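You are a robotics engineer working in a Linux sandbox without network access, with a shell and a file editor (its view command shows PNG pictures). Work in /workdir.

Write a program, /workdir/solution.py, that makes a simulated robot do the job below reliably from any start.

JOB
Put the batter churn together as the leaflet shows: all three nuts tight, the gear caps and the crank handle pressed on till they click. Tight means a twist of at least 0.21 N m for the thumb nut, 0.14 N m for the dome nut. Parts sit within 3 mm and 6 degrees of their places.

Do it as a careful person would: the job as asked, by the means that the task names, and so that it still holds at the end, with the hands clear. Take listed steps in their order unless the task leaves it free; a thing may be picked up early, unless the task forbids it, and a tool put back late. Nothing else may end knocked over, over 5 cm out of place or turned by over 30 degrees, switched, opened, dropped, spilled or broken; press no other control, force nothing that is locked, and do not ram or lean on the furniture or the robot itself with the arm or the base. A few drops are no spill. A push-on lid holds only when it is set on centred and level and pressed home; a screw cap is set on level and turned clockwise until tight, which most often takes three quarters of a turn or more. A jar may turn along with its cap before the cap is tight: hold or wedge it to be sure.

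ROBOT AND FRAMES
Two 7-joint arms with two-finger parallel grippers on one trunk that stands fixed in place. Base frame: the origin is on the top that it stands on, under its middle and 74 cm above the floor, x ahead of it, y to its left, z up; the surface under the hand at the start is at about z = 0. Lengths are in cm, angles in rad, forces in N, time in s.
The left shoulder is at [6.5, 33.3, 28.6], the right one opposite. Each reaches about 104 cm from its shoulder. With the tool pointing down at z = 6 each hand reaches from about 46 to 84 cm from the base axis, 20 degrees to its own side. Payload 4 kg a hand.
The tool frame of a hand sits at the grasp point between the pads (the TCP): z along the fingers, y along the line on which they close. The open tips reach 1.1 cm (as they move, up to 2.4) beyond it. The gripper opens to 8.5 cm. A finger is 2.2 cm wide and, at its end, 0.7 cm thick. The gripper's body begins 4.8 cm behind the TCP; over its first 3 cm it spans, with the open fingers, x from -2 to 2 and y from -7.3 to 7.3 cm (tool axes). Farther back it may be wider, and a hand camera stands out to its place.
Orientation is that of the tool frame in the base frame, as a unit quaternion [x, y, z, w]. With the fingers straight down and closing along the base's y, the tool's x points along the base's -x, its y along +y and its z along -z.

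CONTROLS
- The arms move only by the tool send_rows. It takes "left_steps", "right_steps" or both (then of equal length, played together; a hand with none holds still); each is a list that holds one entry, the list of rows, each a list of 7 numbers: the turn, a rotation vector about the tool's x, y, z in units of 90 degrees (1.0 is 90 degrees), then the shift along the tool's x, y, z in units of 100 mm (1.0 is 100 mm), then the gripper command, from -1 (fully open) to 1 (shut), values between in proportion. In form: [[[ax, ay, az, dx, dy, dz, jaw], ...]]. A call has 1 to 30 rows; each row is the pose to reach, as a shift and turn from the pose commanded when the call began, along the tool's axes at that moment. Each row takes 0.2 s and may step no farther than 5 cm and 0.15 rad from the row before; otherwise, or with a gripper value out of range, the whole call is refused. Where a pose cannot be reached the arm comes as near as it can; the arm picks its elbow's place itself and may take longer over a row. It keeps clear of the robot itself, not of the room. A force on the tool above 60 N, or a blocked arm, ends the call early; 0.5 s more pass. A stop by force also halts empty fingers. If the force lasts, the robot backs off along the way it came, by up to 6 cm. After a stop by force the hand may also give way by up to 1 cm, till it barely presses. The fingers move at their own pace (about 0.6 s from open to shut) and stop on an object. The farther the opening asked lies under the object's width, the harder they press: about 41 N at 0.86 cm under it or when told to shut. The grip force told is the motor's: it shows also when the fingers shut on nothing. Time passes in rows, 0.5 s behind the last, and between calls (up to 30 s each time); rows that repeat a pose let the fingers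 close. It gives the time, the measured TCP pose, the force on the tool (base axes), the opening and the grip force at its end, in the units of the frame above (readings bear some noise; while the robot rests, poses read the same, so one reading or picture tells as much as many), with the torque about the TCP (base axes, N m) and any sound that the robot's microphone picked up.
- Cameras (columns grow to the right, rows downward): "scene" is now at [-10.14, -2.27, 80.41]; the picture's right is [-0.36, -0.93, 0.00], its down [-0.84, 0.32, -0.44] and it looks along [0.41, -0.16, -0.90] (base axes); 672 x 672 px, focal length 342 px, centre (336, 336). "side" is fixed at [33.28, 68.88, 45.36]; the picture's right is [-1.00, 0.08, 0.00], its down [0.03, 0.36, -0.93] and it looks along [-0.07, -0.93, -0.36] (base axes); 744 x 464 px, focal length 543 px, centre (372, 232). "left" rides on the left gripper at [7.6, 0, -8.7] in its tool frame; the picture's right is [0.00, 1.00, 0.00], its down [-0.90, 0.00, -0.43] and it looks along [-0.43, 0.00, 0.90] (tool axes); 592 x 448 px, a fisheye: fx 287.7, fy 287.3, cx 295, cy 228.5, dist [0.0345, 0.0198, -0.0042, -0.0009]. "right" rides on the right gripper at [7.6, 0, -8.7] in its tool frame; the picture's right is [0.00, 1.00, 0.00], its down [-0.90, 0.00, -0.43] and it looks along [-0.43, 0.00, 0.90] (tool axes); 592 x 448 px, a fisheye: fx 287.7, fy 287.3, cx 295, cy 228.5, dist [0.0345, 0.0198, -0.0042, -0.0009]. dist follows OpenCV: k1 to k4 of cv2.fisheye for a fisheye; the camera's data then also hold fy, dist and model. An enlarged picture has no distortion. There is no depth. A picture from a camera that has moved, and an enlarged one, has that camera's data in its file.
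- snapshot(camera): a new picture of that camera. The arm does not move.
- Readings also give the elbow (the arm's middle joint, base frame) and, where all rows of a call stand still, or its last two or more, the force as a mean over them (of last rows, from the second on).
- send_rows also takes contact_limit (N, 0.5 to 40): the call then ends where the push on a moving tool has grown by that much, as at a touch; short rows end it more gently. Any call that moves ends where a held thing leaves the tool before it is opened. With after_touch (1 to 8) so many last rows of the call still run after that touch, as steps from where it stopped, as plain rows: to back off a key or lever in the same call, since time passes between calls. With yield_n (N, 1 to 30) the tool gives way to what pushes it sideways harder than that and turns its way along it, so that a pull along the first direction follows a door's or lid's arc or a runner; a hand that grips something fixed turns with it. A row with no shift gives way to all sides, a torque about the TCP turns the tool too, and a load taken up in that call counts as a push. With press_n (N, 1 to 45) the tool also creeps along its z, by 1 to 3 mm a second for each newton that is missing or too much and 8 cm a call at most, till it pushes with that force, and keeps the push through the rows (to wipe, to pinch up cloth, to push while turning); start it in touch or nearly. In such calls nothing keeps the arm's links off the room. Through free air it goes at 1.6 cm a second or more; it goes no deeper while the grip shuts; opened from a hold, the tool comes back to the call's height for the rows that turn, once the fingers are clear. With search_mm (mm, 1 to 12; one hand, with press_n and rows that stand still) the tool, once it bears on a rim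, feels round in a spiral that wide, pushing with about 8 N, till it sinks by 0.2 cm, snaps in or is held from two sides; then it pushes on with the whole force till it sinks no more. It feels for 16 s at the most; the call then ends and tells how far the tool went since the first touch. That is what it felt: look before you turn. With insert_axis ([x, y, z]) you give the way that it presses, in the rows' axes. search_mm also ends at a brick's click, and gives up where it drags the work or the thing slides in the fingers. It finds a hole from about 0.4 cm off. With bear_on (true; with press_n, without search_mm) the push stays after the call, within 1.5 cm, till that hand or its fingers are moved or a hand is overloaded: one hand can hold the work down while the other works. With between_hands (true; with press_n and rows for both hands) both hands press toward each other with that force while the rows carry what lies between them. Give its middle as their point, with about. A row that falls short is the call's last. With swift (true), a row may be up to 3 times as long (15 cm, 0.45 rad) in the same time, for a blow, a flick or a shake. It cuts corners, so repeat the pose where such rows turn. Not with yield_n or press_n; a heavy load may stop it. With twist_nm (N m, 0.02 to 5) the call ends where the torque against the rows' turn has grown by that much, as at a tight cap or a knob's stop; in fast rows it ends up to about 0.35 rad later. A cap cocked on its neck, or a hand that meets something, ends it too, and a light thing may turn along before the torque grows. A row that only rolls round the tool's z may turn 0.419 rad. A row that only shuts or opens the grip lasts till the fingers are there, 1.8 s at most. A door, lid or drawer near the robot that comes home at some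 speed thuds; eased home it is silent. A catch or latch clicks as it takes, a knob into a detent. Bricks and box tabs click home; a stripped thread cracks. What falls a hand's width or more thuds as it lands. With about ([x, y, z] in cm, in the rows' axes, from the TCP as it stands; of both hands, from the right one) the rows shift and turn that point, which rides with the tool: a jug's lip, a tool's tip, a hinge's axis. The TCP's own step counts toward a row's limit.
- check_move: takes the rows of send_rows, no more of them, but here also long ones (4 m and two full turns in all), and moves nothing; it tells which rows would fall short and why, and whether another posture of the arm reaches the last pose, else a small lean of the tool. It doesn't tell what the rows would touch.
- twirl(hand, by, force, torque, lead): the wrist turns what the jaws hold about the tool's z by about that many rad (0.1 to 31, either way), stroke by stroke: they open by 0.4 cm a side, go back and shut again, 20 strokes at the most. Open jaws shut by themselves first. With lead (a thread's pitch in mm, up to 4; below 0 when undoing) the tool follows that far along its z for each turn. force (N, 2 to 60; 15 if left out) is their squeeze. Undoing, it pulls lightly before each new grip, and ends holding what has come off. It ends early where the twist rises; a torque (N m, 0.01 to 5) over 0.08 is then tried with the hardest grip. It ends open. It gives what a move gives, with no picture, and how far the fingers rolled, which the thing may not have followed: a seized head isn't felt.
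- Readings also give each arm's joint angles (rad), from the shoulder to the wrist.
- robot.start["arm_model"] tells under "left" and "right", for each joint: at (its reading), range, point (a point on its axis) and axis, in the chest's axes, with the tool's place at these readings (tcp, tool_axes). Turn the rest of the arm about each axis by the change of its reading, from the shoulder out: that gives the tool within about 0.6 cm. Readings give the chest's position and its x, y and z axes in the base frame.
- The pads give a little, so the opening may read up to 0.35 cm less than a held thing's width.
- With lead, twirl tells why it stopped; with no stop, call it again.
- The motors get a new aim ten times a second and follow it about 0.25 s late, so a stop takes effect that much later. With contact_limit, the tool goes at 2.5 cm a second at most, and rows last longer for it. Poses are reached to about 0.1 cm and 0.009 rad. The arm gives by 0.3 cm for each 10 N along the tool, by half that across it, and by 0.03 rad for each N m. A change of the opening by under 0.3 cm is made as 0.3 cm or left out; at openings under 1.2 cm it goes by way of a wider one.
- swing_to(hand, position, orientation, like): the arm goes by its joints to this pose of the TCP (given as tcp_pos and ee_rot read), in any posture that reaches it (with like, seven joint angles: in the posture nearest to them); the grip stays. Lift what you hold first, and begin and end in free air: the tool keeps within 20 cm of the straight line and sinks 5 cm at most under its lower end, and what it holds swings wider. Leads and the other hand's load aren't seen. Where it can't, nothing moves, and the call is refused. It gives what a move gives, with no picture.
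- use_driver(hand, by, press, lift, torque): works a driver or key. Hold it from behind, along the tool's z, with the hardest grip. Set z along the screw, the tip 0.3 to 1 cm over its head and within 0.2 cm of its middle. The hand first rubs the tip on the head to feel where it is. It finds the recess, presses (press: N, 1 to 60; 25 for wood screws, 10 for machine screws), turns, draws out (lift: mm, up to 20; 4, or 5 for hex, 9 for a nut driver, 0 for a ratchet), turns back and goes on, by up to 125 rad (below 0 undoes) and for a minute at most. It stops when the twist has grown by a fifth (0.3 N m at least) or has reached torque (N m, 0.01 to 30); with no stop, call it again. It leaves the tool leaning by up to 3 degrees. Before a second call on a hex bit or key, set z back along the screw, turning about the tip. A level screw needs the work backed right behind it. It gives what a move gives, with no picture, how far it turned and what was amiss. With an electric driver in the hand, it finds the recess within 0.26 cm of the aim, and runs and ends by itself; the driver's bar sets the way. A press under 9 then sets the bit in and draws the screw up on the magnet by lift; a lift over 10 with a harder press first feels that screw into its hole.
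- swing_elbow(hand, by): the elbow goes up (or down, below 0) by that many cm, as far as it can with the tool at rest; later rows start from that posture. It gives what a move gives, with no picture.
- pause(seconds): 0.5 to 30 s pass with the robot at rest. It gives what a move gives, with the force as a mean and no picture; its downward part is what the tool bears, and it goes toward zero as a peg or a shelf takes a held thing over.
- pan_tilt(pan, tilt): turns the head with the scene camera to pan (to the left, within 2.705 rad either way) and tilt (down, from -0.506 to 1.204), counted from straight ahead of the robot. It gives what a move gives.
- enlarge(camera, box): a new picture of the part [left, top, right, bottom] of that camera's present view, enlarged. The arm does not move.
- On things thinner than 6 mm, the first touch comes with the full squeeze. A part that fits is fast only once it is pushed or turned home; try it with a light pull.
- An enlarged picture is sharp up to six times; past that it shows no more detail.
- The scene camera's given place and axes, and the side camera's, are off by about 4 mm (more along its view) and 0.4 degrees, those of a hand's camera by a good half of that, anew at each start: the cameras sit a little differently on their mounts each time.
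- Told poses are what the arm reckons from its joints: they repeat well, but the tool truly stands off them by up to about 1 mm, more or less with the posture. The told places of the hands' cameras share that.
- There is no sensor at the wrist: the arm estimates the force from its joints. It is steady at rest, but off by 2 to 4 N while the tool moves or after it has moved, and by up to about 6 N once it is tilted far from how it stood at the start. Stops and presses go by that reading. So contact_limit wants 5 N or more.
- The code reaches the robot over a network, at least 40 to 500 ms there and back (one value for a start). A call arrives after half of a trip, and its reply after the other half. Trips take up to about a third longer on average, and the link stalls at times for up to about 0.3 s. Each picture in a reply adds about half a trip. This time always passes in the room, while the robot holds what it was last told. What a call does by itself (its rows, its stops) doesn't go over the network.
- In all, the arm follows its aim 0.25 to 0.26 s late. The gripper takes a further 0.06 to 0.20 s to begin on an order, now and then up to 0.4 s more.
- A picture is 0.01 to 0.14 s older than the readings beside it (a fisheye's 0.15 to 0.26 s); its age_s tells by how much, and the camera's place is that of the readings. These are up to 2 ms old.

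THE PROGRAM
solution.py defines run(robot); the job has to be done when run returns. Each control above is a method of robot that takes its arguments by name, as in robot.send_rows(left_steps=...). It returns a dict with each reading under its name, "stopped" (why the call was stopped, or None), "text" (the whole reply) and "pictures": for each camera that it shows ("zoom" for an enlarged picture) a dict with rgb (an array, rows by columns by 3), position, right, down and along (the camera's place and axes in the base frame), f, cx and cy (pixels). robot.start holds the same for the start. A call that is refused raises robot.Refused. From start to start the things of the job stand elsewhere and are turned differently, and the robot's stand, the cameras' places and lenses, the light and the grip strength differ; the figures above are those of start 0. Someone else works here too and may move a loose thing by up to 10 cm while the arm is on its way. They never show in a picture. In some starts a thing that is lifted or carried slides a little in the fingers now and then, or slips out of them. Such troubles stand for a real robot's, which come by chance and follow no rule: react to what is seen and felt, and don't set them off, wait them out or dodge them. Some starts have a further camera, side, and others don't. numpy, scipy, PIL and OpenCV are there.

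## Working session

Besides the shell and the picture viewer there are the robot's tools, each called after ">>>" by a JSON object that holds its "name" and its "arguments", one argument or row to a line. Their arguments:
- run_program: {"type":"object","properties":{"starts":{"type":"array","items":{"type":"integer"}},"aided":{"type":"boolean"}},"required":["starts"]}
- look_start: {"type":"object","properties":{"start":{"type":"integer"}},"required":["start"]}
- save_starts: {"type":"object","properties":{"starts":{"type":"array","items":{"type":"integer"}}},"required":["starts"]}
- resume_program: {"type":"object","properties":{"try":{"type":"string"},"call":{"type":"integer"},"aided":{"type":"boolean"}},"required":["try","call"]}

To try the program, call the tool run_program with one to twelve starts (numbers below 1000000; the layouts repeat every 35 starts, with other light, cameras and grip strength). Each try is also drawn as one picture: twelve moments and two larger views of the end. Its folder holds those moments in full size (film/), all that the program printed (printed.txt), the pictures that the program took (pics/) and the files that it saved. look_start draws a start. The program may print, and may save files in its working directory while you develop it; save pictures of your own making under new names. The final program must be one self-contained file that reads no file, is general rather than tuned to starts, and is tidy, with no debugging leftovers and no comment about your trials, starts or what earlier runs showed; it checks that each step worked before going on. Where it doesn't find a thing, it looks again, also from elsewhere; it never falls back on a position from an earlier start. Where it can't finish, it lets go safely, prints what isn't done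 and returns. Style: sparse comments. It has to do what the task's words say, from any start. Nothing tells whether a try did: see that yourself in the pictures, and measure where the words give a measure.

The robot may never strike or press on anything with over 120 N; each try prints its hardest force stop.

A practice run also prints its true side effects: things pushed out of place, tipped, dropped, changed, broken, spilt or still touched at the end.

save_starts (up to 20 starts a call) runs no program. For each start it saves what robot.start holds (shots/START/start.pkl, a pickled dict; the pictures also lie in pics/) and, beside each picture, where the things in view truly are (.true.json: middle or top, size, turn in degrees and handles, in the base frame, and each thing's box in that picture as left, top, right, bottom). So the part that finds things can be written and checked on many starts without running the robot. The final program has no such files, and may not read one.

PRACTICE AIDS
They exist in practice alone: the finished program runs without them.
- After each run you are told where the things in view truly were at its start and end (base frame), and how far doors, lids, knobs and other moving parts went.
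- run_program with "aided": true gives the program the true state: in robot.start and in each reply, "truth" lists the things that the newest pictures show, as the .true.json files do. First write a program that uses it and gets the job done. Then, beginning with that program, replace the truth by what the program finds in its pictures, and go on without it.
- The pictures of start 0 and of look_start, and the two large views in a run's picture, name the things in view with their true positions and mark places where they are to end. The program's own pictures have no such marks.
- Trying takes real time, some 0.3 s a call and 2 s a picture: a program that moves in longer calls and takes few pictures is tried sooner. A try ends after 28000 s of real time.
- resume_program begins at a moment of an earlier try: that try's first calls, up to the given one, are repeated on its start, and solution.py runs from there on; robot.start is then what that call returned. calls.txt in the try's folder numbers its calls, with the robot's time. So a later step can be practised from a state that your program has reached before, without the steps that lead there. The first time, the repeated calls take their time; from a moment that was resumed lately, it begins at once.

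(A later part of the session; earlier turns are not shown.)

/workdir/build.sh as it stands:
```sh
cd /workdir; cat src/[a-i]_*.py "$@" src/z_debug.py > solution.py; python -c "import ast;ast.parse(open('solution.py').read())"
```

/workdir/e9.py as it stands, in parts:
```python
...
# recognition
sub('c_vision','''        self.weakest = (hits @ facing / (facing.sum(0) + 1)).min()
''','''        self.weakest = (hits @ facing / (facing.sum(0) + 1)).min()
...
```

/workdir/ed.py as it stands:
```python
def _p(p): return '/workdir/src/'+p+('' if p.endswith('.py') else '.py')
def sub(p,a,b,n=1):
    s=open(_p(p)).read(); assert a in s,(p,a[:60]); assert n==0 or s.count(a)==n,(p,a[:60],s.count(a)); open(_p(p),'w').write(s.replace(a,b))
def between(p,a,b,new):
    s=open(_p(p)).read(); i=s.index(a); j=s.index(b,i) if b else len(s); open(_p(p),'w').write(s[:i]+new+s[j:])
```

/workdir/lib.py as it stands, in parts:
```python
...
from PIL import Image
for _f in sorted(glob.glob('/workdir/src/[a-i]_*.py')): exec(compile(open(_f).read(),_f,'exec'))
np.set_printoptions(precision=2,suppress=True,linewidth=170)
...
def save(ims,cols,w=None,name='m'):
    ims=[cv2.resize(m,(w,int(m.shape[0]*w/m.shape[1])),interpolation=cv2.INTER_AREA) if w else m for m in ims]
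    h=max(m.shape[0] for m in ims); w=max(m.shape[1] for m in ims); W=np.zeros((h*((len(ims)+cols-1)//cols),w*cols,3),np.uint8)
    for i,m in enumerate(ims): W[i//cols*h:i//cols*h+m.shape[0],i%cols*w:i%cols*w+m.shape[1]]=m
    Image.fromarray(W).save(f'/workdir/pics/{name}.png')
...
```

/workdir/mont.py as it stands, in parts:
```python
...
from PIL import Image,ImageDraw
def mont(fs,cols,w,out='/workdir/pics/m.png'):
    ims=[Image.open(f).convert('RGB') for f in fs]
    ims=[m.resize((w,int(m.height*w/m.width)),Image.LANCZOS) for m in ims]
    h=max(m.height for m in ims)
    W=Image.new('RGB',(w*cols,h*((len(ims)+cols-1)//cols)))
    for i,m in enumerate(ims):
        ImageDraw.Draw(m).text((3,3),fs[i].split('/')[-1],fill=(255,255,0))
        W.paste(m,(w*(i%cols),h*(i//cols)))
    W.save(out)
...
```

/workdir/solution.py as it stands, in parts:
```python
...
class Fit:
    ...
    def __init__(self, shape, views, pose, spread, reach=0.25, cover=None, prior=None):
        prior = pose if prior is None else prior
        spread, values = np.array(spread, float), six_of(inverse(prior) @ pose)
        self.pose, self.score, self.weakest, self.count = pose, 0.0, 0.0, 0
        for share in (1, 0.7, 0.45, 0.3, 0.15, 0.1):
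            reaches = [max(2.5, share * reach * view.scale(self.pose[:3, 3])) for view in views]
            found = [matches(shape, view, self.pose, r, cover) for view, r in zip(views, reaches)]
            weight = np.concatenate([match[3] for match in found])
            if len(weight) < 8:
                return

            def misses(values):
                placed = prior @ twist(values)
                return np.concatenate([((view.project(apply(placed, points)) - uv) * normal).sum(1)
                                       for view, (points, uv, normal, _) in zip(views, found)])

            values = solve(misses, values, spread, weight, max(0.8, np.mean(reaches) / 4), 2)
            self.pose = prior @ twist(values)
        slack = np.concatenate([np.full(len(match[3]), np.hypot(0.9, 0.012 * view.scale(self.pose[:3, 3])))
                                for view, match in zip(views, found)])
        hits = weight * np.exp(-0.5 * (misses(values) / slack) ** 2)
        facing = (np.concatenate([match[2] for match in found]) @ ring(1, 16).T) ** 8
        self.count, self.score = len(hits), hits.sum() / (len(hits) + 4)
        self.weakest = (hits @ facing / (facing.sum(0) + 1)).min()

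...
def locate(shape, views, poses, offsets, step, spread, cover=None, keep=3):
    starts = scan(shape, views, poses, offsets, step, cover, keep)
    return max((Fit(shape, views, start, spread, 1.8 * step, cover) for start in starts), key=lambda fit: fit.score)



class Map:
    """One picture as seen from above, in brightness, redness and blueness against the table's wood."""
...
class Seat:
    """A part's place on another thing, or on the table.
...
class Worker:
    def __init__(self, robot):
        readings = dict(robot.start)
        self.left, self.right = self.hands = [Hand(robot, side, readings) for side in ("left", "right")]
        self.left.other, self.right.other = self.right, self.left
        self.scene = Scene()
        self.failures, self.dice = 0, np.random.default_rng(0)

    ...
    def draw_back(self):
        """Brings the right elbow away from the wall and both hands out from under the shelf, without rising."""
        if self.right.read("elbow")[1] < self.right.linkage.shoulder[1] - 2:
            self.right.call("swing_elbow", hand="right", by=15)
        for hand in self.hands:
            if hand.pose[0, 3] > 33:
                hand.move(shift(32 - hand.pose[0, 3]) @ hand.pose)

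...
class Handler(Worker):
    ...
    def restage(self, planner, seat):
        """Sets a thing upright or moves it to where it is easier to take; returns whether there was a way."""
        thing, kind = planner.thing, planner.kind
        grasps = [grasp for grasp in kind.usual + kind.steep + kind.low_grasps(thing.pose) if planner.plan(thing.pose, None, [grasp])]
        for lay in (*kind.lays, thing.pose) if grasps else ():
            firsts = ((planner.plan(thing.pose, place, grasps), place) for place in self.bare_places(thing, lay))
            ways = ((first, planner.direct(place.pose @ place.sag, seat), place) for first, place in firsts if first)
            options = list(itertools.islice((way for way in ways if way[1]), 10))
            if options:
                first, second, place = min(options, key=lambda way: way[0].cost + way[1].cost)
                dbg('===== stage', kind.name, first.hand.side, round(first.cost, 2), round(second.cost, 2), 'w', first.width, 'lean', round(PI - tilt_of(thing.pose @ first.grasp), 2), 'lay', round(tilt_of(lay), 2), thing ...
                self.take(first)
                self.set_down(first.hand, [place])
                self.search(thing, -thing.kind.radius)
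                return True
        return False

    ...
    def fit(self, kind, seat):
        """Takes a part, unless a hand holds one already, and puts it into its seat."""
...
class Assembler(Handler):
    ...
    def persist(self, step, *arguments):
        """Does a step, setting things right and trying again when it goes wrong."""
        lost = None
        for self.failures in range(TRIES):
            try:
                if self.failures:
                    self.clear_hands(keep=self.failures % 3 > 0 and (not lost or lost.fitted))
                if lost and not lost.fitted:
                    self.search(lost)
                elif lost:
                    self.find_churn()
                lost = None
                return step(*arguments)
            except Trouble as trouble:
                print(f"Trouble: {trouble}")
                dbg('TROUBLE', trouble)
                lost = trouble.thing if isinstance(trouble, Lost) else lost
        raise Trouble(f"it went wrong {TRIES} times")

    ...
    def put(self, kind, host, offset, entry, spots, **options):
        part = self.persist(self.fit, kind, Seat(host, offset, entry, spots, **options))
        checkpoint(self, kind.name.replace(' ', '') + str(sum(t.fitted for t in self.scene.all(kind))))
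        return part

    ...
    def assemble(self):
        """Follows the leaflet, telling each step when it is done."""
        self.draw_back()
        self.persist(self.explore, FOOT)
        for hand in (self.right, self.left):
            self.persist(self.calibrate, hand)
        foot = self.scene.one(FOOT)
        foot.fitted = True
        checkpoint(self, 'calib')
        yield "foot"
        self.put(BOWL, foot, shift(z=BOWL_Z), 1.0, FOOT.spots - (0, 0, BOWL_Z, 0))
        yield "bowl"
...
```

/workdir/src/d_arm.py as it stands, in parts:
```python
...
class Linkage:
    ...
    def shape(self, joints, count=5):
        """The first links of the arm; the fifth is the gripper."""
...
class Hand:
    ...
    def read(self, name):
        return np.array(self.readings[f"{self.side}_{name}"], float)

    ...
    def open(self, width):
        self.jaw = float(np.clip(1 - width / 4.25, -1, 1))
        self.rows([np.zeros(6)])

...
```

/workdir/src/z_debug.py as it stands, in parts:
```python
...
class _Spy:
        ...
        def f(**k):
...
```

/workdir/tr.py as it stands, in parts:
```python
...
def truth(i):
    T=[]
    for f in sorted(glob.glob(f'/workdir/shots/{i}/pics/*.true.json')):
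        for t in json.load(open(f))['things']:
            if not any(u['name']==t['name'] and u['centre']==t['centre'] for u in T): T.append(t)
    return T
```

```bash
cd /workdir; cat src/a_geometry.py | head -24; cat src/d_arm.py src/f_plan.py
```

```text
"""Assembles the batter churn with two arms and their hand cameras. Lengths in cm, angles in rad."""
import collections
import contextlib
import itertools

import cv2
import numpy as np
from scipy.sparse.csgraph import dijkstra
from scipy.spatial import ConvexHull, cKDTree
from scipy.spatial.transform import Rotation

PI = np.pi
X, Y, UP = np.eye(3)


class Trouble(Exception):
    """A step did not work out."""


class Lost(Trouble):
    """A thing has to be looked for."""

    def __init__(self, thing, how):
        super().__init__(f"the {thing.kind.name} {how}")

# ---------------------------------------------------------------- arms

MAST = mast_shape()


def box_distance(points, low, high):
    beyond = np.maximum(low - points, points - high)
    return np.linalg.norm(np.maximum(beyond, 0), axis=-1) + np.minimum(beyond.max(-1), 0)


def link_distance(points, a, b):
    share = np.clip((points - a) @ (b - a) / ((b - a) @ (b - a)), 0, 1)
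    return np.linalg.norm(points - a - share[:, None] * (b - a), axis=1)


class Linkage:
    """An arm as shoulder, elbow and wrist joints, sized from the robot's own model of it."""

    def __init__(self, model, chest):
        pose, points, axes = np.eye(4), [], []
        for at, point, axis in zip(model["at"], model["point"], model["axis"]):
            points.append(apply(pose, point) + chest)
            axes.append(pose[:3, :3] @ axis)
            pose = pose @ frame(point) @ turn(unit(np.array(axis)), -at) @ frame(-np.array(point))
        self.shoulder = np.r_[points[0][:2], points[1][2]]
        self.lengths = np.diff([points[1][2], points[3][2], points[5][2], (apply(pose, model["tcp"]) + chest)[2]])
        self.signs = np.round(np.sum(axes, axis=1))
        self.low, self.high = np.array(model["range"]).T

    def forward(self, joints):
        """The tool's pose, the elbow and the wrist."""
        a, pose, stops = joints * self.signs, frame(self.shoulder), []
        for k, length in enumerate(self.lengths):
            pose = pose @ turn(UP, a[2 * k]) @ turn(Y, a[2 * k + 1]) @ shift(z=length)
            stops.append(pose[:3, 3])
        return pose @ turn(UP, a[6] + PI), stops[0], stops[1]

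    def solve(self, tool, roll_margin=0.2):
        """The elbow-up joint angles for a tool pose, or None."""
        upper, lower, last = self.lengths
        wrist = tool[:3, 3] - last * tool[:3, 2] - self.shoulder
        span = np.linalg.norm(wrist)
        if not 15 < span < upper + lower - 1:
            return None
        swing = np.arctan2(wrist[1], wrist[0])
        lean = np.arctan2(np.hypot(*wrist[:2]), wrist[2]) - np.arccos((upper ** 2 + span ** 2 - lower ** 2) / (2 * upper * span))
        bend = PI - np.arccos((upper ** 2 + lower ** 2 - span ** 2) / (2 * upper * lower))
        rest = turn(Y, -lean - bend) @ turn(UP, -swing) @ tool @ turn(UP, PI)
        spin = np.arctan2(rest[1, 2], rest[0, 2]) if np.hypot(rest[0, 2], rest[1, 2]) > 0.02 else 0.0
        spin = wrap(spin, PI) if abs(spin) > 2.2 else spin
        rest = turn(UP, -spin) @ rest
        nod = np.arctan2(rest[0, 2], rest[2, 2])
        joints = np.array([swing, lean, 0, bend, spin, nod, yaw_of(turn(Y, -nod) @ rest)]) * self.signs
        margin = np.array([0.8, 0.1, 0, 0.06, 0.3, 0.08, roll_margin])
        if lean < -0.6 or (joints < self.low + margin).any() or (joints > self.high - margin).any():
            return None
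        return joints

    def links(self, joints):
        """Capsules (end, end, radius) round the arm from its base to the gripper."""
        tool, elbow, wrist = self.forward(joints)
        return [(self.shoulder * (1, 1, 0), self.shoulder - 8 * UP, 5.0), (self.shoulder, elbow, 6.0),
                (elbow, wrist, 5.2), (wrist, tool[:3, 3] - 17 * tool[:3, 2], 4.6)]

    def shape(self, joints, count=5):
        """The first links of the arm; the fifth is the gripper."""
        shape = Shape(0.8)
        for link in self.links(joints)[:count]:
            shape.tube(*link)
        if count == 5:
            shape = shape + Shape(0.8).slab(oblong(8, 7.3), -16, 2.4, (2, 0)).moved(self.forward(joints)[0])
        return shape


class Hand:
    def __init__(self, robot, side, readings):
        self.robot, self.side, self.readings = robot, side, readings
        self.other = None
        self.linkage = Linkage(robot.start["arm_model"][side], np.array(robot.start["chest position"]))
        self.lens = View(robot.start["pictures"][side], np.eye(4), MOUNT, 0)
        self.lens.screen = Shape()
        self.mount = MOUNT
        self.aim = self.pose
        self.jaw, self.span = -1.0, 0.0
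        self.load = self.grip = self.way_back = None
        self.heard = ""
        self.still = False

    def read(self, name):
        return np.array(self.readings[f"{self.side}_{name}"], float)

    @property
    def pose(self):
        return frame(self.read("tcp_pos"), Rotation.from_quat(self.read("ee_rot")).as_matrix())

    @property
    def joints(self):
        return self.read("joint angles")

    @property
    def opening(self):
        return float(self.read("grip_width"))

    @property
    def load_points(self):
        return None if self.load is None else apply(self.grip, self.load.kind.shape.cloud)

    @property
    def clicked(self):
        return "snap" in self.heard or "click" in self.heard

    def call(self, control, aim=None, **arguments):
        """Uses a control. The pose that the arm aims for is tracked, as it stops a little off it at random."""
        reply = getattr(self.robot, control)(**arguments)
        self.readings.update(reply)
        self.heard += reply["text"]
        self.still = False
        off = np.ones(6) if aim is None or reply["stopped"] else six_of(inverse(aim) @ self.pose)
        self.aim = aim if np.linalg.norm(off[:3]) < 0.3 and np.linalg.norm(off[3:]) < 0.03 else self.pose
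        if self.load and self.opening < 0.5 * self.span:
            thing, self.load = self.load, None
            thing.pose = self.pose @ self.grip
            raise Lost(thing, "has slipped out of the fingers")
        return reply

    def rows(self, steps, **options):
        rows = [[*(step[3:] / (PI / 2)), *(step[:3] / 10), self.jaw] for step in np.array(steps, float)]
        aim = None if "press_n" in options else self.aim @ twist(steps[-1])
        return self.call("send_rows", aim, **{self.side + "_steps": [np.array(rows).tolist()]}, **options)

    def move(self, target, pace=2.5, touch=None):
        """Goes straight to a pose, by pace cm a row; given a force to feel for, returns whether that ended it."""
        while True:
            way = six_of(inverse(self.aim) @ target)
            count = int(max(np.linalg.norm(way[:3]) / pace, np.linalg.norm(way[3:]) / 0.1)) + 1
            before = self.pose
            stopped = self.rows([way * (k + 1) / count for k in range(min(count, 30))], contact_limit=touch or 18)["stopped"]
            if stopped and not touch:
                raise Trouble("the hand has run into something")
            if stopped or count <= 30 or np.allclose(before, self.pose, atol=0.05):
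                return bool(stopped)

    def settle(self, target, within=0.04):
        """Comes down to a pose till it is met finely."""
        for _ in range(4):
            way = [six_of(inverse(self.aim) @ shift(*offset) @ target) for offset in ((0.15, 0.15, 0.4), (0, 0, 0.3), (0, 0, 0))]
            self.rows([way[0], way[0], way[1], way[1], way[2]])
            miss = (self.pose[:3, 3] - target[:3, 3]) * (1, 1, 0)
            dbg('   #settle', (self.pose[:3, 3] - target[:3, 3]) * 10, six_of(inverse(self.pose) @ target)[3:] * 1000)
            if np.linalg.norm(miss) < within:
                break
            self.aim = frame(0.35 * miss) @ self.aim

    def swing(self, target, joints):
        try:
            reply = self.call("swing_to", target, hand=self.side, position=target[:3, 3].tolist(), like=joints.tolist(),
                              orientation=Rotation.from_matrix(target[:3, :3]).as_quat().tolist())
        except self.robot.Refused:
            return False
        if reply["stopped"] or np.linalg.norm(self.pose[:3, 3] - target[:3, 3]) > 1:
            raise Trouble("the arm was stopped on its way")
        return True

    def open(self, width):
        self.jaw = float(np.clip(1 - width / 4.25, -1, 1))
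        self.rows([np.zeros(6)])

    def rest(self):
        if not self.still:
            self.call("pause", self.aim, seconds=0.5)
            self.still = True

    def glance(self):
        self.rest()
        picture = self.robot.snapshot(camera=self.side)["pictures"][self.side]
        arms = self.linkage.shape(self.joints, 2) + self.other.linkage.shape(self.other.joints) + MAST
        return View(picture, self.pose, self.mount, self.opening, arms)

    def look(self, point, radius):
        """A picture of that much round a point, enlarged as far as it goes."""
        self.rest()
        local = apply(inverse(self.pose @ self.mount), point)
        half = max(48, self.lens.focal[0] * np.arctan(radius / np.linalg.norm(local)))
        if half > 100 and half + np.linalg.norm(self.lens.pixels(local) - self.lens.centre) > 200:
            return self.glance()
        middle = np.clip(self.lens.pixels(local), half, self.lens.size - half)
        box = [int(edge) for edge in (*(middle - half), *(middle + half))]
        picture = self.robot.enlarge(camera=self.side, box=box)["pictures"]["zoom"]
        return View(picture, self.pose, self.mount, self.opening)

    def inspect(self, pose, spots):
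        """Close looks at those spots of a thing that are in view."""
        points = apply(pose, spots[:, :3])
        seen = self.lens.shows(apply(MOUNT @ inverse(self.pose @ self.mount), points), 10)
        return [self.look(point, radius) for point, radius in zip(points[seen], spots[seen, 3])]


# ---------------------------------------------------------------- planning

SHELF_DEPTH, SHELF_LOW, SHELF_HIGH = 25.0, 68.5, 105.0
CORNERS = np.array(list(itertools.product((0, 1), repeat=3)))


def thinned(points, cell):
    return points[np.unique(np.round(points / cell), axis=0, return_index=True)[1]]


class Space:
    """What one arm has to keep clear of."""

    def __init__(self, scene, hand, without=(), other_joints=None):
        self.hand, self.linkage = hand, hand.linkage
        other = hand.other.linkage.shape(hand.other.joints if other_joints is None else other_joints)
        self.things = scene.points([*without, hand.load])
        self.bulk = np.concatenate([other.cloud, MAST.cloud])
        self.coarse = np.concatenate([thinned(self.things, 2.0), self.bulk])
        self.tree = cKDTree(np.concatenate([self.things, self.bulk]))
        self.tray = scene.one(TRAY)
        self.far, self.right = scene.walls

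    def to_room(self, points):
        shelf = box_distance(points, np.array([self.far - SHELF_DEPTH, -200, SHELF_LOW]), np.array([200, 200, SHELF_HIGH]))
        return np.min([shelf, self.far - points[:, 0], points[:, 1] - self.right], 0)

    def to_table(self, points):
        heights = points[:, 2]
        if self.tray:
            half = np.array([*TRAY.size, TRAY_TOP])
            heights = np.minimum(heights, box_distance(apply(inverse(self.tray.pose), points), -half, half))
        return heights.min()

    def room(self, points):
        return min(self.tree.query(points)[0].min(), self.to_room(points).min())

    def way_out(self, points, least=4.5):
        """How far these points have to rise to be clear of what is round them."""
        around = cKDTree(points[:, :2]).query(self.things[:, :2], distance_upper_bound=1.5)[0] < 1.5
        return max(least, self.things[around, 2].max(initial=1) + 1.5 - points[:, 2].min())

    def gap(self, joints, opening, tool=None, load=None):
        """The least room round the hand, the arm and the points of a load; bulky things are given more."""
        links = self.linkage.links(joints)
        tool = self.linkage.forward(joints)[0] if tool is None else tool
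        boxes, local = hand_boxes(opening), inverse(tool)
        corners = np.where(CORNERS[:, None], boxes[:, 1], boxes[:, 0]).reshape(-1, 3)
        corners = apply(tool, np.r_[corners, corners * (1, -1, 1)])
        gaps = [self.to_room(corners).min() - 0.7, self.to_table(corners) + 0.3]
        centre = apply(tool, (1, 0, -7))
        for points, extra in ((self.things, 0), (self.bulk, 1.5)):
            near = apply(local, points[((points - centre) ** 2).sum(1) < 15.5 ** 2])
            if len(near):
                near[:, 1] = abs(near[:, 1])
                gaps.append(box_distance(near[:, None], boxes[:, 0], boxes[:, 1]).min() - extra)
        for a, b, radius in links[1:]:
            line = a + np.linspace(0.15, 1, 8)[:, None] * (b - a)
            gaps += [link_distance(self.coarse, a, b).min() - radius - 1.2, self.to_room(line).min() - radius - 0.8]
        front = np.r_[corners, [links[3][0], links[3][1]]]
        body = np.r_[np.zeros(len(corners)), links[3][2], links[3][2]]
        if load is not None:
            load = apply(tool, load)
            gaps += [self.tree.query(load)[0].min(), self.to_table(load) + 0.3, self.to_room(load).min() - 0.7]
            front, body = np.r_[front, load], np.r_[body, np.zeros(len(load))]
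        gaps += [(link_distance(front, a, b) - body).min() - radius - 1.5 for a, b, radius in links[:2]]
        return min(gaps)

    def reach(self, tool, opening, load=None):
        """The joint angles for a tool pose and the room there; no room if it is out of reach."""
        joints = self.linkage.solve(tool)
        return (None, -9.0) if joints is None else (joints, self.gap(joints, opening, tool, load))

    def straight(self, a, b, opening, load=None):
        way = six_of(inverse(a) @ b)
        count = int(np.linalg.norm(way[:3]) / 1.5) + 2
        return min(self.reach(a @ twist(way * share), opening, load)[1] for share in np.linspace(0, 1, count))

    def passable(self, a, b, opening, load, margin):
        count = int(abs((b - a) * (1.5, 1.5, 1.5, 1.5, 1, 1, 0.4)).max() / 0.06) + 3
        ends = [self.gap(joints, opening, load=load) for joints in (a, b)]
        for k in sorted(range(1, count), key=lambda k: k % 4):
            wanted = min(margin, ends[0] - 0.15 + 0.25 * (k - 1), ends[1] - 0.15 + 0.25 * (count - 1 - k))
            if self.gap(a + (b - a) * k / count, opening, load=load) < wanted:
                return False
        return True

    def waypoints(self, start, goal):
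        """Poses over both ends of a way and high over the table."""
        base = self.linkage.shoulder * (1, 1, 0)
        for joints in (start, goal):
            tool = self.linkage.forward(joints)[0]
            inward = unit((0.8 * base + 28 * X - tool[:3, 3]) * (1, 1, 0))
            for rise, draw in ((6, 0), (12, 0), (20, 0), (8, 10), (16, 12), (26, 8), (0, 14)):
                yield frame(min(rise, max(0, 36 - tool[2, 3])) * UP + draw * inward) @ tool
        for angle, radius, z in itertools.product((-0.9, -0.45, 0, 0.45, 0.9), (26, 36), (30, 38)):
            yaw = angle - (start[6] + goal[6]) / 2 * self.linkage.signs[6]
            yield upright(base + radius * heading(angle) + z * UP, yaw) @ DOWN

    def ways_out(self, end, opening, load, margin, dice):
        """Postures that can be reached from one in a narrow spot, found by random steps."""
        stops = [end]
        for _ in range(300):
            last = stops[dice.integers(len(stops))]
            stop = last + dice.normal(0, (0.15, 0.12, 0.08, 0.15, 0.08, 0.12, 0.2)) * dice.uniform(0.2, 1.2)
            if (stop > self.linkage.low + 0.1).all() and (stop < self.linkage.high - 0.1).all():
                if self.gap(stop, opening, load=load) > margin and self.passable(last, stop, opening, load, margin):
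                    stops.append(stop)
            if len(stops) > 18:
                break
        return stops[1:]

    def route(self, start, goal, opening, load, dice):
        """Postures that lead from one to another in free air."""
        stops = [self.reach(pose, opening, load) for pose in self.waypoints(start, goal)]
        for margin, ends in ((1.8, ()), (1.8, (start, goal)), (0.6, (start, goal))):
            nodes = [start, goal] + [joints for joints, gap in stops if gap > margin]
            nodes += [stop for end in ends for stop in self.ways_out(end, opening, load, margin, dice)]
            cost = np.array([[np.linalg.norm(a - b) + 0.3 for b in nodes] for a in nodes])
            checked = set()
            for _ in range(600):
                before = dijkstra(cost, indices=1, return_predecessors=True)[1]
                if before[0] < 0:
                    break
                path = [0]
                while path[-1] != 1:
                    path.append(before[path[-1]])
                for i, j in zip(path, path[1:]):
                    if (i, j) not in checked and not self.passable(nodes[i], nodes[j], opening, load, margin):
                        cost[i, j] = cost[j, i] = np.inf
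                        break
                    checked.add((i, j))
                else:
                    return [nodes[k] for k in path[1:]]
        raise Trouble("there is no free way for the arm")
```

```bash
cd /workdir; sed -n '/^POST_X\|^BOWL_Z\|^BRIDGE_TOP\|^FOOT_TOP/p' src/b_shapes.py; sed -n '/^def stud_shape/,/^def spindle/p;/^def bridge_shape/,/^def thumb/p' src/b_shapes.py; ls runs/027_start74; cat > q4.py <<'E'
import glob,re,numpy as np
for run in sorted(glob.glob('runs/02[67]*')):
    last={}
    for l in open(run+'/truth.txt'):
        m=re.match(r'\d+ (.*) (\[.*\]) (\S+) (\S+)',l); last[m[1]]=(np.array(eval(m[2])),float(m[3]),float(m[4]))
    L=open(run+'/log.txt').read(); f=re.findall(r'calib .* foot \[(.*?)\]',L)
    foot=last.get('churn foot',(np.array(f[-1].split(),float),0,0))[0]
    print(run[5:],'bridge',(last['churn bridge'][0]-foot)[:2].round(2),'bowl',(last['steel mixing bowl'][0]-foot)[:2].round(2),'churn foot' in last)
E
python q4.py
```

```text
POST_X, FOOT_TOP, BOWL_Z, BRIDGE_TOP, STUD_TOP = 10.8, 1.2, 1.4, 11.4, 12.5
def stud_shape():
    return pin_shape(0.4, STUD_TOP - BRIDGE_TOP, 0.1)


def spindle_tip_shape():
def bridge_shape():
    shape = Shape(0.7).prism(oblong(12.5, 2.7, 1.3), -1.2, 0, tone=RED, crease=UNSEEN)
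    fine = Shape(0.25).cone(0, GEAR_Z, 0.9, tone=PALE, top=PALE, base=False, sides=False)
    fine.slab(ring(0.4, 12), GEAR_Z, DOME_Z).slab(ring(0.3, 8), DOME_Z, PIN_TOP - 0.1).circle(0.2, PIN_TOP)
    for sign in (1, -1):
        fine.circle(0.475, 0, (sign * POST_X, 0), tones=(ANY, LIGHT), hole=True)
        fine.circle(1.65, 0, (sign * BEATER_X, 0), tones=(RED, LIGHT), hole=True)
        fine.rim(oblong(0.76, 0.28), 0, (sign * SLOT_X, 0), (ANY, LIGHT), hole=True)
    return fine + shape


def thumb_nut_shape():
calls.txt
ck_beater1.pkl
ck_beater2.pkl
ck_bowl1.pkl
ck_bridge1.pkl
ck_calib.pkl
ck_crankarm1.pkl
ck_crankhandle1.pkl
ck_end.pkl
ck_gearcap1.pkl
ck_gearcap2.pkl
ck_largegear1.pkl
ck_smallgear1.pkl
ck_smallgear2.pkl
ck_tight1d.pkl
ck_tight1t.pkl
ck_tight2t.pkl
ck_wiper1.pkl
ck_wiper2.pkl
film
film.png
log.txt
pics
printed.txt
solution.py
truth.txt
v
026_start70 bridge [-0.11 -0.01] bowl [-0.11  0.09] False
026_start73 bridge [-0.01 -0.1 ] bowl [0.09 0.  ] False
026_start74 bridge [0.01 0.01] bowl [-0.09  0.01] False
026_start75 bridge [-0.03 -0.12] bowl [-0.03 -0.02] False
026_start78 bridge [ 0.1  -0.04] bowl [ 0.   -0.14] False
026_start79 bridge [-0.05  0.02] bowl [-0.15  0.02] False
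026_start81 bridge [-0.01  0.05] bowl [-0.01  0.15] False
026_start83 bridge [ 0.06 -0.05] bowl [-0.04 -0.05] FalseTraceback (most recent call last):
  File "/workdir/q4.py", line 7, in <module>
    foot=last.get('churn foot',(np.array(f[-1].split(),float),0,0))[0]
                                         ~^^^^
IndexError: list index out of range
```

```bash
cd /workdir; cat > e12.py <<'E'
from ed import *
sub('c_vision','''            weight = np.concatenate([match[3] for match in found])
            if len(weight) < 8:
                return
''','''            if sum(len(match[3]) for match in found) < 8:
                return
            weight = np.concatenate([match[3] for match in found])
''')
sub('c_vision','''key=lambda fit: fit.score)



class Map''','''key=lambda fit: fit.score)


class Map''')
sub('g_robot','''        readings = dict(robot.start)
''','''        self.robot, readings = robot, dict(robot.start)
''')
sub('i_run','''            except Trouble as trouble:
                print(f"Trouble: {trouble}")
''','''            except (Trouble, self.robot.Refused) as trouble:
                print(f"Setting right: {trouble}.")
''')
sub('i_run','''        self.draw_back()
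''','''        self.persist(self.draw_back)
''')
E
python e12.py; cat > strip.py <<'E'
import glob,re,ast
s=''.join(open(f).read() for f in sorted(glob.glob('/workdir/src/[a-i]_*.py')))
s=re.sub(r'(?m)^ *(dbg\(|checkpoint\(|if _seen: ).*\n','',s)
a='''        part = self.persist(self.fit, kind, Seat(host, offset, entry, spots, **options))
        return part
'''
assert a in s
s=s.replace(a,'''        return self.persist(self.fit, kind, Seat(host, offset, entry, spots, **options))
''')
s=re.sub(r'\n{4,}','\n\n\n',s).rstrip()+'\n'
s=re.sub(r'([^\n])\n\n# -----',r'\1\n\n\n# -----',s)
ast.parse(s); open('/workdir/solution.py','w').write(s)
E
python strip.py; wc solution.py; grep -n "dbg\|checkpoint\|\.n\b\|open(" solution.py | grep -v "hand.open\|def open"; python -m pyflakes solution.py 2>&1 | head; awk 'length>135' solution.py | wc -l; grep -n "#" solution.py; python - <<'E'
import ast,re,collections
s=open('/workdir/solution.py').read(); t=ast.parse(s)
words=collections.Counter(re.findall(r'[A-Za-z_]\w*',s))
for n in ast.walk(t):
    if isinstance(n,(ast.FunctionDef,ast.ClassDef)) and words[n.name]==1: print('unused',n.name)
    if isinstance(n,ast.Name) and isinstance(n.ctx,ast.Store) and words[n.id]==1: print('unused var',n.id,n.lineno)
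    if isinstance(n,ast.FunctionDef):
        names=[m for m in ast.walk(n) if isinstance(m,ast.Name)]
        loads={m.id for m in names if isinstance(m.ctx,ast.Load)}
        for m in names:
            if isinstance(m.ctx,ast.Store) and m.id not in loads and m.id!='_': print('local unused',n.name,m.id)
        for a in n.args.args:
            if a.arg not in loads and a.arg!='self': print('arg unused',n.name,a.arg)
E
```

```text
  2198  13344 112367 solution.py
python3.13: No module named pyflakes
2
28:# ---------------------------------------------------------------- poses
99:# ---------------------------------------------------------------- shapes
101:# How a face differs from what lies beside it, as a direction in log RGB.
271:# Places on the foot, and on the bridge as counted from the middle of its top.
434:# ---------------------------------------------------------------- seeing
710:# ---------------------------------------------------------------- arms
906:# ---------------------------------------------------------------- things
1279:# ---------------------------------------------------------------- planning
1416:# ---------------------------------------------------------------- getting about and looking round
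1575:# ---------------------------------------------------------------- picking and placing
2017:# ---------------------------------------------------------------- the job
unused __add__
local unused restage second
```

```bash
cd /workdir; python - <<'E'
from ed import *
sub('h_job','first, second, place = min(options','first, _, place = min(options')
sub('h_job',"round(first.cost, 2), round(second.cost, 2), ","round(first.cost, 2), ")
E
python strip.py; awk 'length>135' solution.py; sed -n 25,135p solution.py
```

```text
    for k, wall in itertools.product(range(16), (((6.0, 0.05), (6.1, 0), (7.3, 2), (7.4, 2)), ((7.3, 2), (7.4, 2), (8.0, 7.5), (8.2, 7.5)))):
        for spot, way in itertools.product(spots[order][room[order] > 2][:60:3], turns(8 if kind.folds or abs(lay[2, 2]) < 0.99 else 1)):
        self.thing = thing


# ---------------------------------------------------------------- poses

def wrap(angle, period=2 * PI):
    return (angle + period / 2) % period - period / 2


def unit(v):
    return v / (np.linalg.norm(v, axis=-1, keepdims=True) + 1e-12)


def frame(position=(0, 0, 0), axes=None):
    pose = np.eye(4)
    pose[:3, 3] = position
    if axes is not None:
        pose[:3, :3] = axes
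    return pose


def shift(x=0.0, y=0.0, z=0.0):
    return frame((x, y, z))


def turn(axis, angle):
    return frame(axes=cv2.Rodrigues(np.asarray(axis, float) * angle)[0])


def twist(six):
    return frame(six[:3], cv2.Rodrigues(np.array(six[3:6], float))[0])


def six_of(pose):
    return np.r_[pose[:3, 3], Rotation.from_matrix(pose[:3, :3]).as_rotvec()]


def inverse(pose):
    return frame(-pose[:3, :3].T @ pose[:3, 3], pose[:3, :3].T)


def apply(pose, points):
    return np.asarray(points, float) @ pose[:3, :3].T + pose[:3, 3]


def upright(position, yaw=0.0):
    return frame(position) @ turn(UP, yaw)


def along(position, z_axis, x_hint):
    z = unit(np.asarray(z_axis, float))
    y = unit(np.cross(z, x_hint))
    return frame(position, np.column_stack([np.cross(y, z), y, z]))


def yaw_of(pose):
    return np.arctan2(pose[1, 0], pose[0, 0])


def tilt_of(pose):
    return np.arccos(np.clip(pose[2, 2], -1, 1))


def heading(angle):
    return np.array([np.cos(angle), np.sin(angle), 0.0])


def apart(a, b):
    return np.linalg.norm(np.asarray(a)[:2] - np.asarray(b)[:2])


DOWN = frame(axes=np.diag([1.0, -1.0, -1.0]))


# ---------------------------------------------------------------- shapes

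# How a face differs from what lies beside it, as a direction in log RGB.
ANY = (0, 0, 0)
LIGHT = (0.58, 0.58, 0.58)
DARK = (-0.58, -0.58, -0.58)
RED = (0.8, -0.6, -0.2)
GREEN = (-0.9, 0.7, 0.2)
BRASS = (0.4, 0.4, -0.8)
PALE = (-0.7, 0.2, 0.7)
UNSEEN = (np.nan,) * 3


def ring(radius, count=24):
    angles = np.arange(count) * 2 * PI / count
    return radius * np.column_stack([np.cos(angles), np.sin(angles)])


def oblong(half_x, half_y, corner=0.0):
    if not corner:
        return np.array([(1, 1), (-1, 1), (-1, -1), (1, -1)]) * (half_x, half_y)
    return np.array([oblong(half_x - corner, half_y - corner)[k] + corner * heading((k + j / 4) * PI / 2)[:2]
                     for k in range(4) for j in range(5)])


def toothed(root, tip, count):
    steps = ((-0.29, root), (-0.16, tip), (0.16, tip), (0.29, root))
    return np.array([radius * heading((k + part) * 2 * PI / count)[:2] for k in range(count) for part, radius in steps])


def lifted(outline, z, at=(0, 0)):
    return np.column_stack([outline + at, np.full(len(outline), float(z))])


class Shape:
    """A rigid thing as edges to look for, convex solids that hide edges, and points to keep clear of.
```

>>> {"name": "run_program", "arguments": {
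  "starts": [108,117]
}}

```text
start 108: the program ran to its end; ended at 2443 s after 849 calls; force stops 0; side effects: none; picture: runs/028_start108/film.png
truly, at the start (base frame, cm): churn foot middle [35.7, -18.8, 6.3], turned -122.0 degrees; steel mixing bowl middle [46.2, 13.1, 3.8], turned 100.0 degrees; churn bridge middle [17.4, 13.5, 4.1], turned -50.0 degrees; wire beater middle [46.4, -40.8, 6.6], turned -90.0 degrees; bowl wiper middle [46.4, -54.0, 5.3], turned -90.0 degrees; small gear middle [21.9, -45.8, 1.3], turned -74.0 degrees; wire beater middle [60.0, -56.1, 1.6], turned 175.0 degrees; bowl wiper middle [46.4, -59.5, 5.3], turned -90.0 degrees; small gear middle [23.4, -51.2, 1.3], turned -74.0 degrees; large gear middle [33.0, -54.7, 2.7], turned -74.0 degrees; crank arm middle [33.2, -63.8, 1.7], turned -74.0 degrees; gear cap middle [27.0, -44.4, 1.1], turned -74.0 degrees; thumb nut middle [25.0, -56.6, 1.0], turned -74.0 degrees; gear cap middle [28.4, -49.2, 1.1], turned -74.0 degrees; thumb nut middle [26.5, -62.2, 1.0], turned -74.0 degrees; crank handle middle [28.1, -67.6, 2.2], turned -74.0 degrees
truly, at the end (base frame, cm): churn foot middle [35.7, -18.8, 6.3], turned -122.0 degrees; steel mixing bowl middle [35.8, -18.9, 5.2], turned 146.0 degrees; churn bridge middle [35.6, -18.9, 13.9], turned -122.0 degrees; wire beater middle [33.7, -21.7, 8.5], turned 28.0 degrees; bowl wiper middle [32.2, -24.2, 8.9], turned 58.0 degrees; small gear middle [33.7, -21.7, 13.0], turned 27.0 degrees; wire beater middle [37.4, -16.0, 8.5], turned 81.0 degrees; bowl wiper middle [39.0, -13.6, 8.9], turned 57.0 degrees; small gear middle [37.5, -16.0, 13.0], turned -10.0 degrees; large gear middle [35.6, -18.8, 14.4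], turned 57.0 degrees; crank arm middle [37.1, -16.6, 16.7], turned 56.0 degrees; gear cap middle [37.4, -16.0, 14.6], turned -37.0 degrees; thumb nut middle [41.5, -9.7, 12.0], turned -42.0 degrees; gear cap middle [33.7, -21.7, 14.6], turned 13.0 degrees; thumb nut middle [29.9, -27.9, 12.0], turned -57.0 degrees; crank handle middle [38.9, -13.8, 18.1], turned 29.0 degrees
Setting right: the bowl is not where it was.
Setting right: the beater has shifted in the fingers.
Setting right: the beater has shifted in the fingers.
Setting right: the beater has shifted in the fingers.
The churn is assembled.

start 117: the program ran to its end; ended at 2090 s after 759 calls; force stops 0; side effects: none; picture: runs/028_start117/film.png
truly, at the start (base frame, cm): churn foot middle [37.1, 9.7, 6.3], turned -107.0 degrees; steel mixing bowl middle [43.4, 36.1, 3.8], turned -103.0 degrees; churn bridge middle [18.0, 19.0, 3.7], turned 78.0 degrees; wire beater middle [58.0, -35.9, 1.6], turned 167.0 degrees; bowl wiper middle [46.4, -24.0, 5.3], turned -90.0 degrees; small gear middle [27.6, -10.0, 1.3], turned -90.0 degrees; wire beater middle [11.1, -12.3, 1.6], turned -176.0 degrees; bowl wiper middle [46.4, -29.5, 5.3], turned -90.0 degrees; small gear middle [27.6, -15.6, 1.3], turned -90.0 degrees; large gear middle [35.9, -21.5, 2.7], turned -90.0 degrees; crank arm middle [33.6, -30.4, 1.7], turned -90.0 degrees; gear cap middle [32.9, -10.0, 1.1], turned -90.0 degrees; thumb nut middle [27.6, -21.2, 1.0], turned -90.0 degrees; gear cap middle [32.9, -15.0, 1.1], turned -90.0 degrees; thumb nut middle [27.6, -27.0, 1.0], turned -90.0 degrees; crank handle middle [27.6, -32.6, 2.2], turned -90.0 degrees
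truly, at the end (base frame, cm): churn foot middle [37.1, 9.7, 6.3], turned -107.0 degrees; steel mixing bowl middle [37.0, 9.6, 5.2], turned -122.0 degrees; churn bridge middle [37.0, 9.6, 13.9], turned 73.0 degrees; wire beater middle [36.1, 6.4, 8.5], turned -153.0 degrees; bowl wiper middle [35.2, 3.6, 8.9], turned -108.0 degrees; small gear middle [36.0, 6.4, 13.0], turned -153.0 degrees; wire beater middle [38.0, 12.9, 8.5], turned -57.0 degrees; bowl wiper middle [38.9, 15.7, 8.9], turned -108.0 degrees; small gear middle [38.0, 12.9, 13.0], turned -59.0 degrees; large gear middle [37.0, 9.7, 14.4], turned -17.0 degrees; crank arm middle [36.3, 7.1, 16.7], turned -107.0 degrees; gear cap middle [36.1, 6.4, 14.6], turned -45.0 degrees; thumb nut middle [40.3, 20.0, 12.0], turned -88.0 degrees; gear cap middle [38.0, 12.9, 14.6], turned -37.0 degrees; thumb nut middle [33.9, -0.6, 12.0], turned -105.0 degrees; crank handle middle [35.3, 4.0, 18.1], turned -50.0 degrees
The churn is assembled.
```

View /workdir/runs/028_start108/film.png

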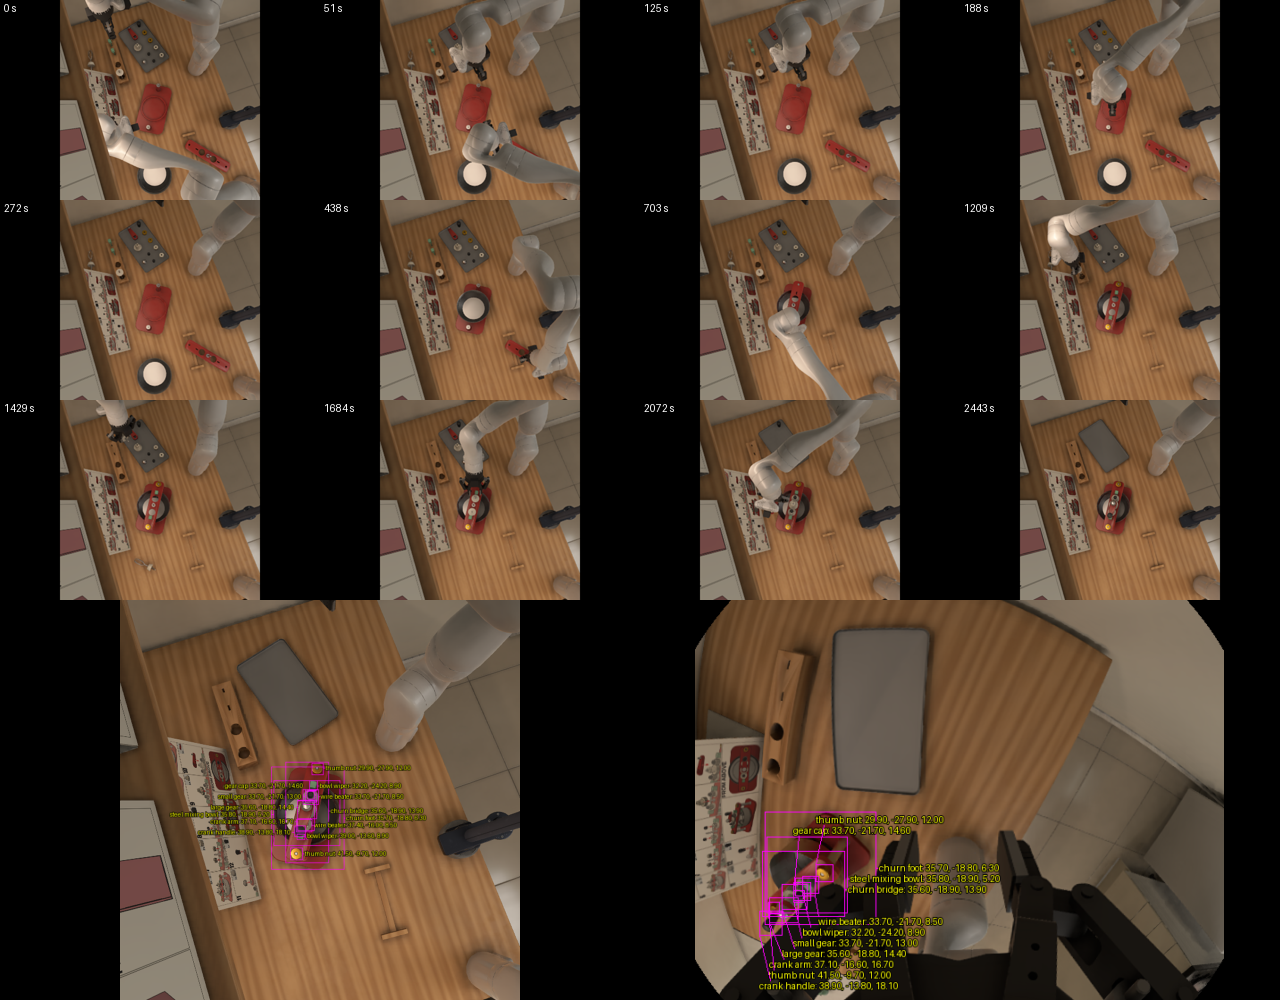

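```bash
cd /workdir; ls runs/028_start108/ runs/028_start108/pics | head -20; ls runs/028_start108/pics | wc -l; head -c 600 runs/028_start108/calls.txt; grep -n "Setting" runs/028_start108/printed.txt
```

```text
runs/028_start108/:
calls.txt
film
film.png
pics
printed.txt
solution.py

runs/028_start108/pics:
000_left.json
000_left.png
000_right.json
000_right.png
000_scene.json
000_scene.png
000_side.json
000_side.png
008_left.json
008_left.png
009_zoom.json
538
1 9.3 s send_rows
2 14.3 s send_rows
3 25.5 s swing_to
4 27.8 s swing_to
5 29.0 s pause
6 29.2 s snapshot
7 33.9 s enlarge
8 34.5 s enlarge
9 36.2 s enlarge
10 36.6 s enlarge
11 37.2 s enlarge
12 37.7 s enlarge
13 38.4 s enlarge
14 38.9 s enlarge
15 39.5 s enlarge
16 40.0 s enlarge
17 41.0 s enlarge
18 42.9 s enlarge
19 43.4 s enlarge
20 45.3 s enlarge
21 47.8 s enlarge
22 49.2 s enlarge
23 50.7 s enlarge
24 51.7 s enlarge
25 54.5 s enlarge
26 55.5 s enlarge
27 62.1 s swing_to
28 65.1 s swing_to
29 68.1 s swing_to
30 70.4 s swing_to
31 75.1 s swing_to
32 76.3 s pause
33 76.5 s snapshot
34 84.31:Setting right: the bowl is not where it was.
2:Setting right: the beater has shifted in the fingers.
3:Setting right: the beater has shifted in the fingers.
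4:Setting right: the beater has shifted in the fingers.
```

```bash
cd /workdir; awk '$2>1190 && $2<1400 {printf "%s:%d:%s ", $1,$2,substr($4,1,4)}' runs/028_start108/calls.txt; echo; ls runs/028_start108/pics | grep png | awk -F_ '$1>395 && $1<470' | tr '\n' ' '
```

```text
381:1193:swin 382:1194:paus 383:1195:enla 384:1199:send 385:1201:paus 386:1201:enla 387:1203:send 388:1205:send 389:1206:send 390:1209:send 391:1210:paus 392:1211:enla 393:1216:swin 394:1217:paus 395:1218:enla 396:1219:snap 397:1220:enla 398:1226:send 399:1227:paus 400:1228:enla 401:1230:send 402:1232:send 403:1234:send 404:1235:send 405:1237:send 406:1241:send 407:1251:send 408:1254:send 409:1257:swin 410:1258:paus 411:1259:enla 412:1264:swin 413:1265:paus 414:1266:enla 415:1271:swin 416:1272:paus 417:1273:enla 418:1283:swin 419:1288:swin 420:1289:paus 421:1289:enla 422:1291:snap 423:1292:enla 424:1298:send 425:1299:paus 426:1300:enla 427:1303:send 428:1304:send 429:1306:send 430:1308:send 431:1310:send 432:1314:send 433:1328:send 434:1345:send 435:1350:send 436:1353:swin 437:1354:paus 438:1354:enla 439:1369:swin 440:1371:swin 441:1373:send 442:1377:send 443:1378:send 444:1380:send 445:1394:send 446:1397:swin 
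398_zoom.png 401_zoom.png 407_zoom.png 412_zoom.png 413_right.png 414_zoom.png 417_zoom.png 426_zoom.png 430_zoom.png 433_zoom.png 440_zoom.png 443_zoom.png 444_right.png 445_zoom.png 448_zoom.png 459_zoom.png 462_zoom.png 465_zoom.png 
```

```bash
cd /workdir; cat > pm.py <<'E'
import sys,glob,cv2,numpy as np
from PIL import Image
run,cols,w=sys.argv[1],int(sys.argv[2]),int(sys.argv[3]); ims=[]
a,b=map(int,sys.argv[4].split('-'))
for f in sorted(glob.glob(f'/workdir/runs/{run}/pics/*.png'),key=lambda f:int(f.split('/')[-1].split('_')[0])):
    n=int(f.split('/')[-1].split('_')[0])
    if a<=n<=b:
        m=np.clip(np.array(Image.open(f).convert('RGB'))*1.4,0,255).astype(np.uint8); c=np.zeros((w,w,3),np.uint8); k=w/max(m.shape[:2]); m=cv2.resize(m,None,fx=k,fy=k,interpolation=cv2.INTER_AREA)[:w,:w]; c[:m.shape[0],:m.shape[1]]=m
        cv2.putText(c,str(n),(3,16),0,0.55,(0,255,0),2); ims.append(c)
W=np.zeros((w*((len(ims)+cols-1)//cols),w*cols,3),np.uint8)
for i,m in enumerate(ims): W[i//cols*w:i//cols*w+w,i%cols*w:i%cols*w+w]=m
Image.fromarray(W).save('/workdir/pics/m.png')
E
python pm.py 028_start108 6 250 407-465
```

```text
(no output)
```

View /workdir/pics/m.png

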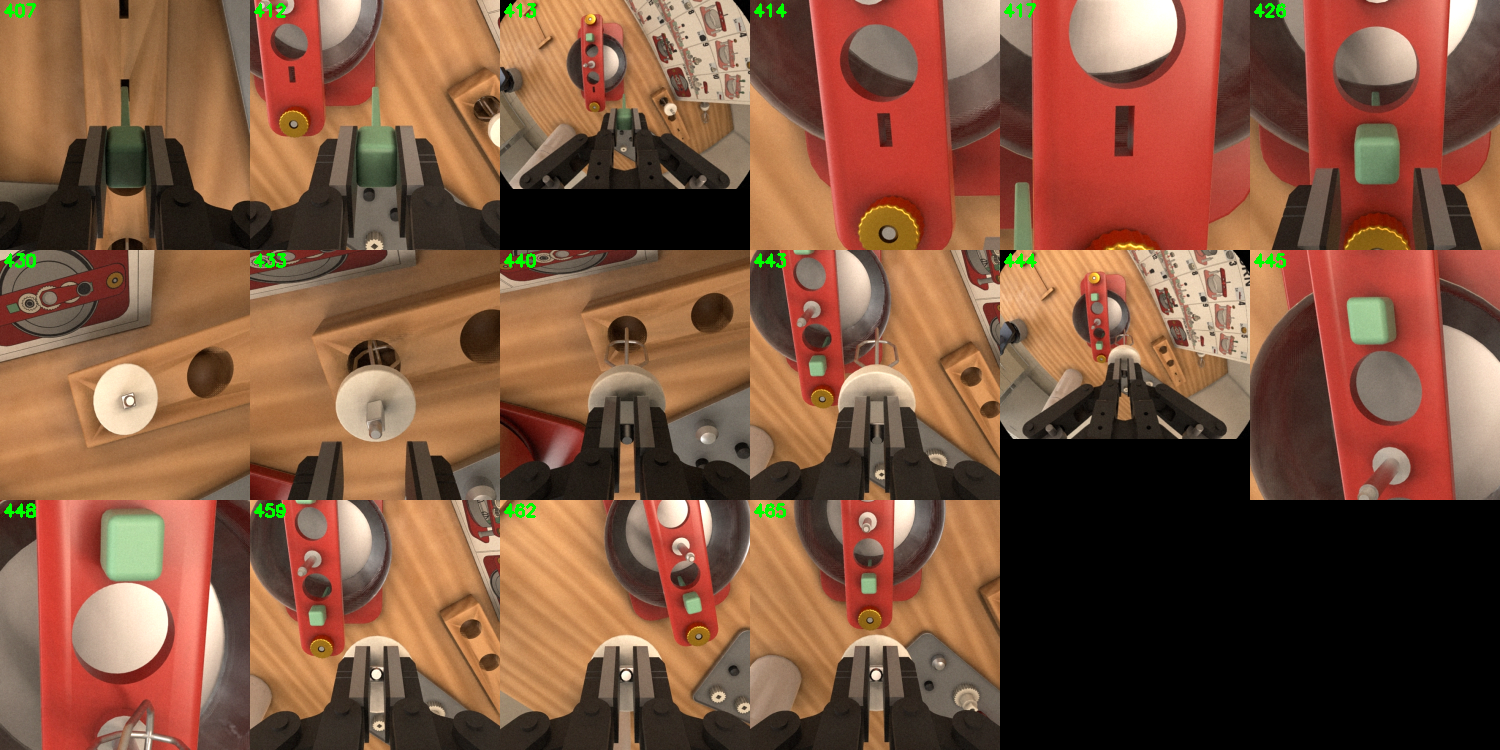

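```bash
cd /workdir; cp solution.py final_v1.py; sh build.sh
```

```text
(no output)
```

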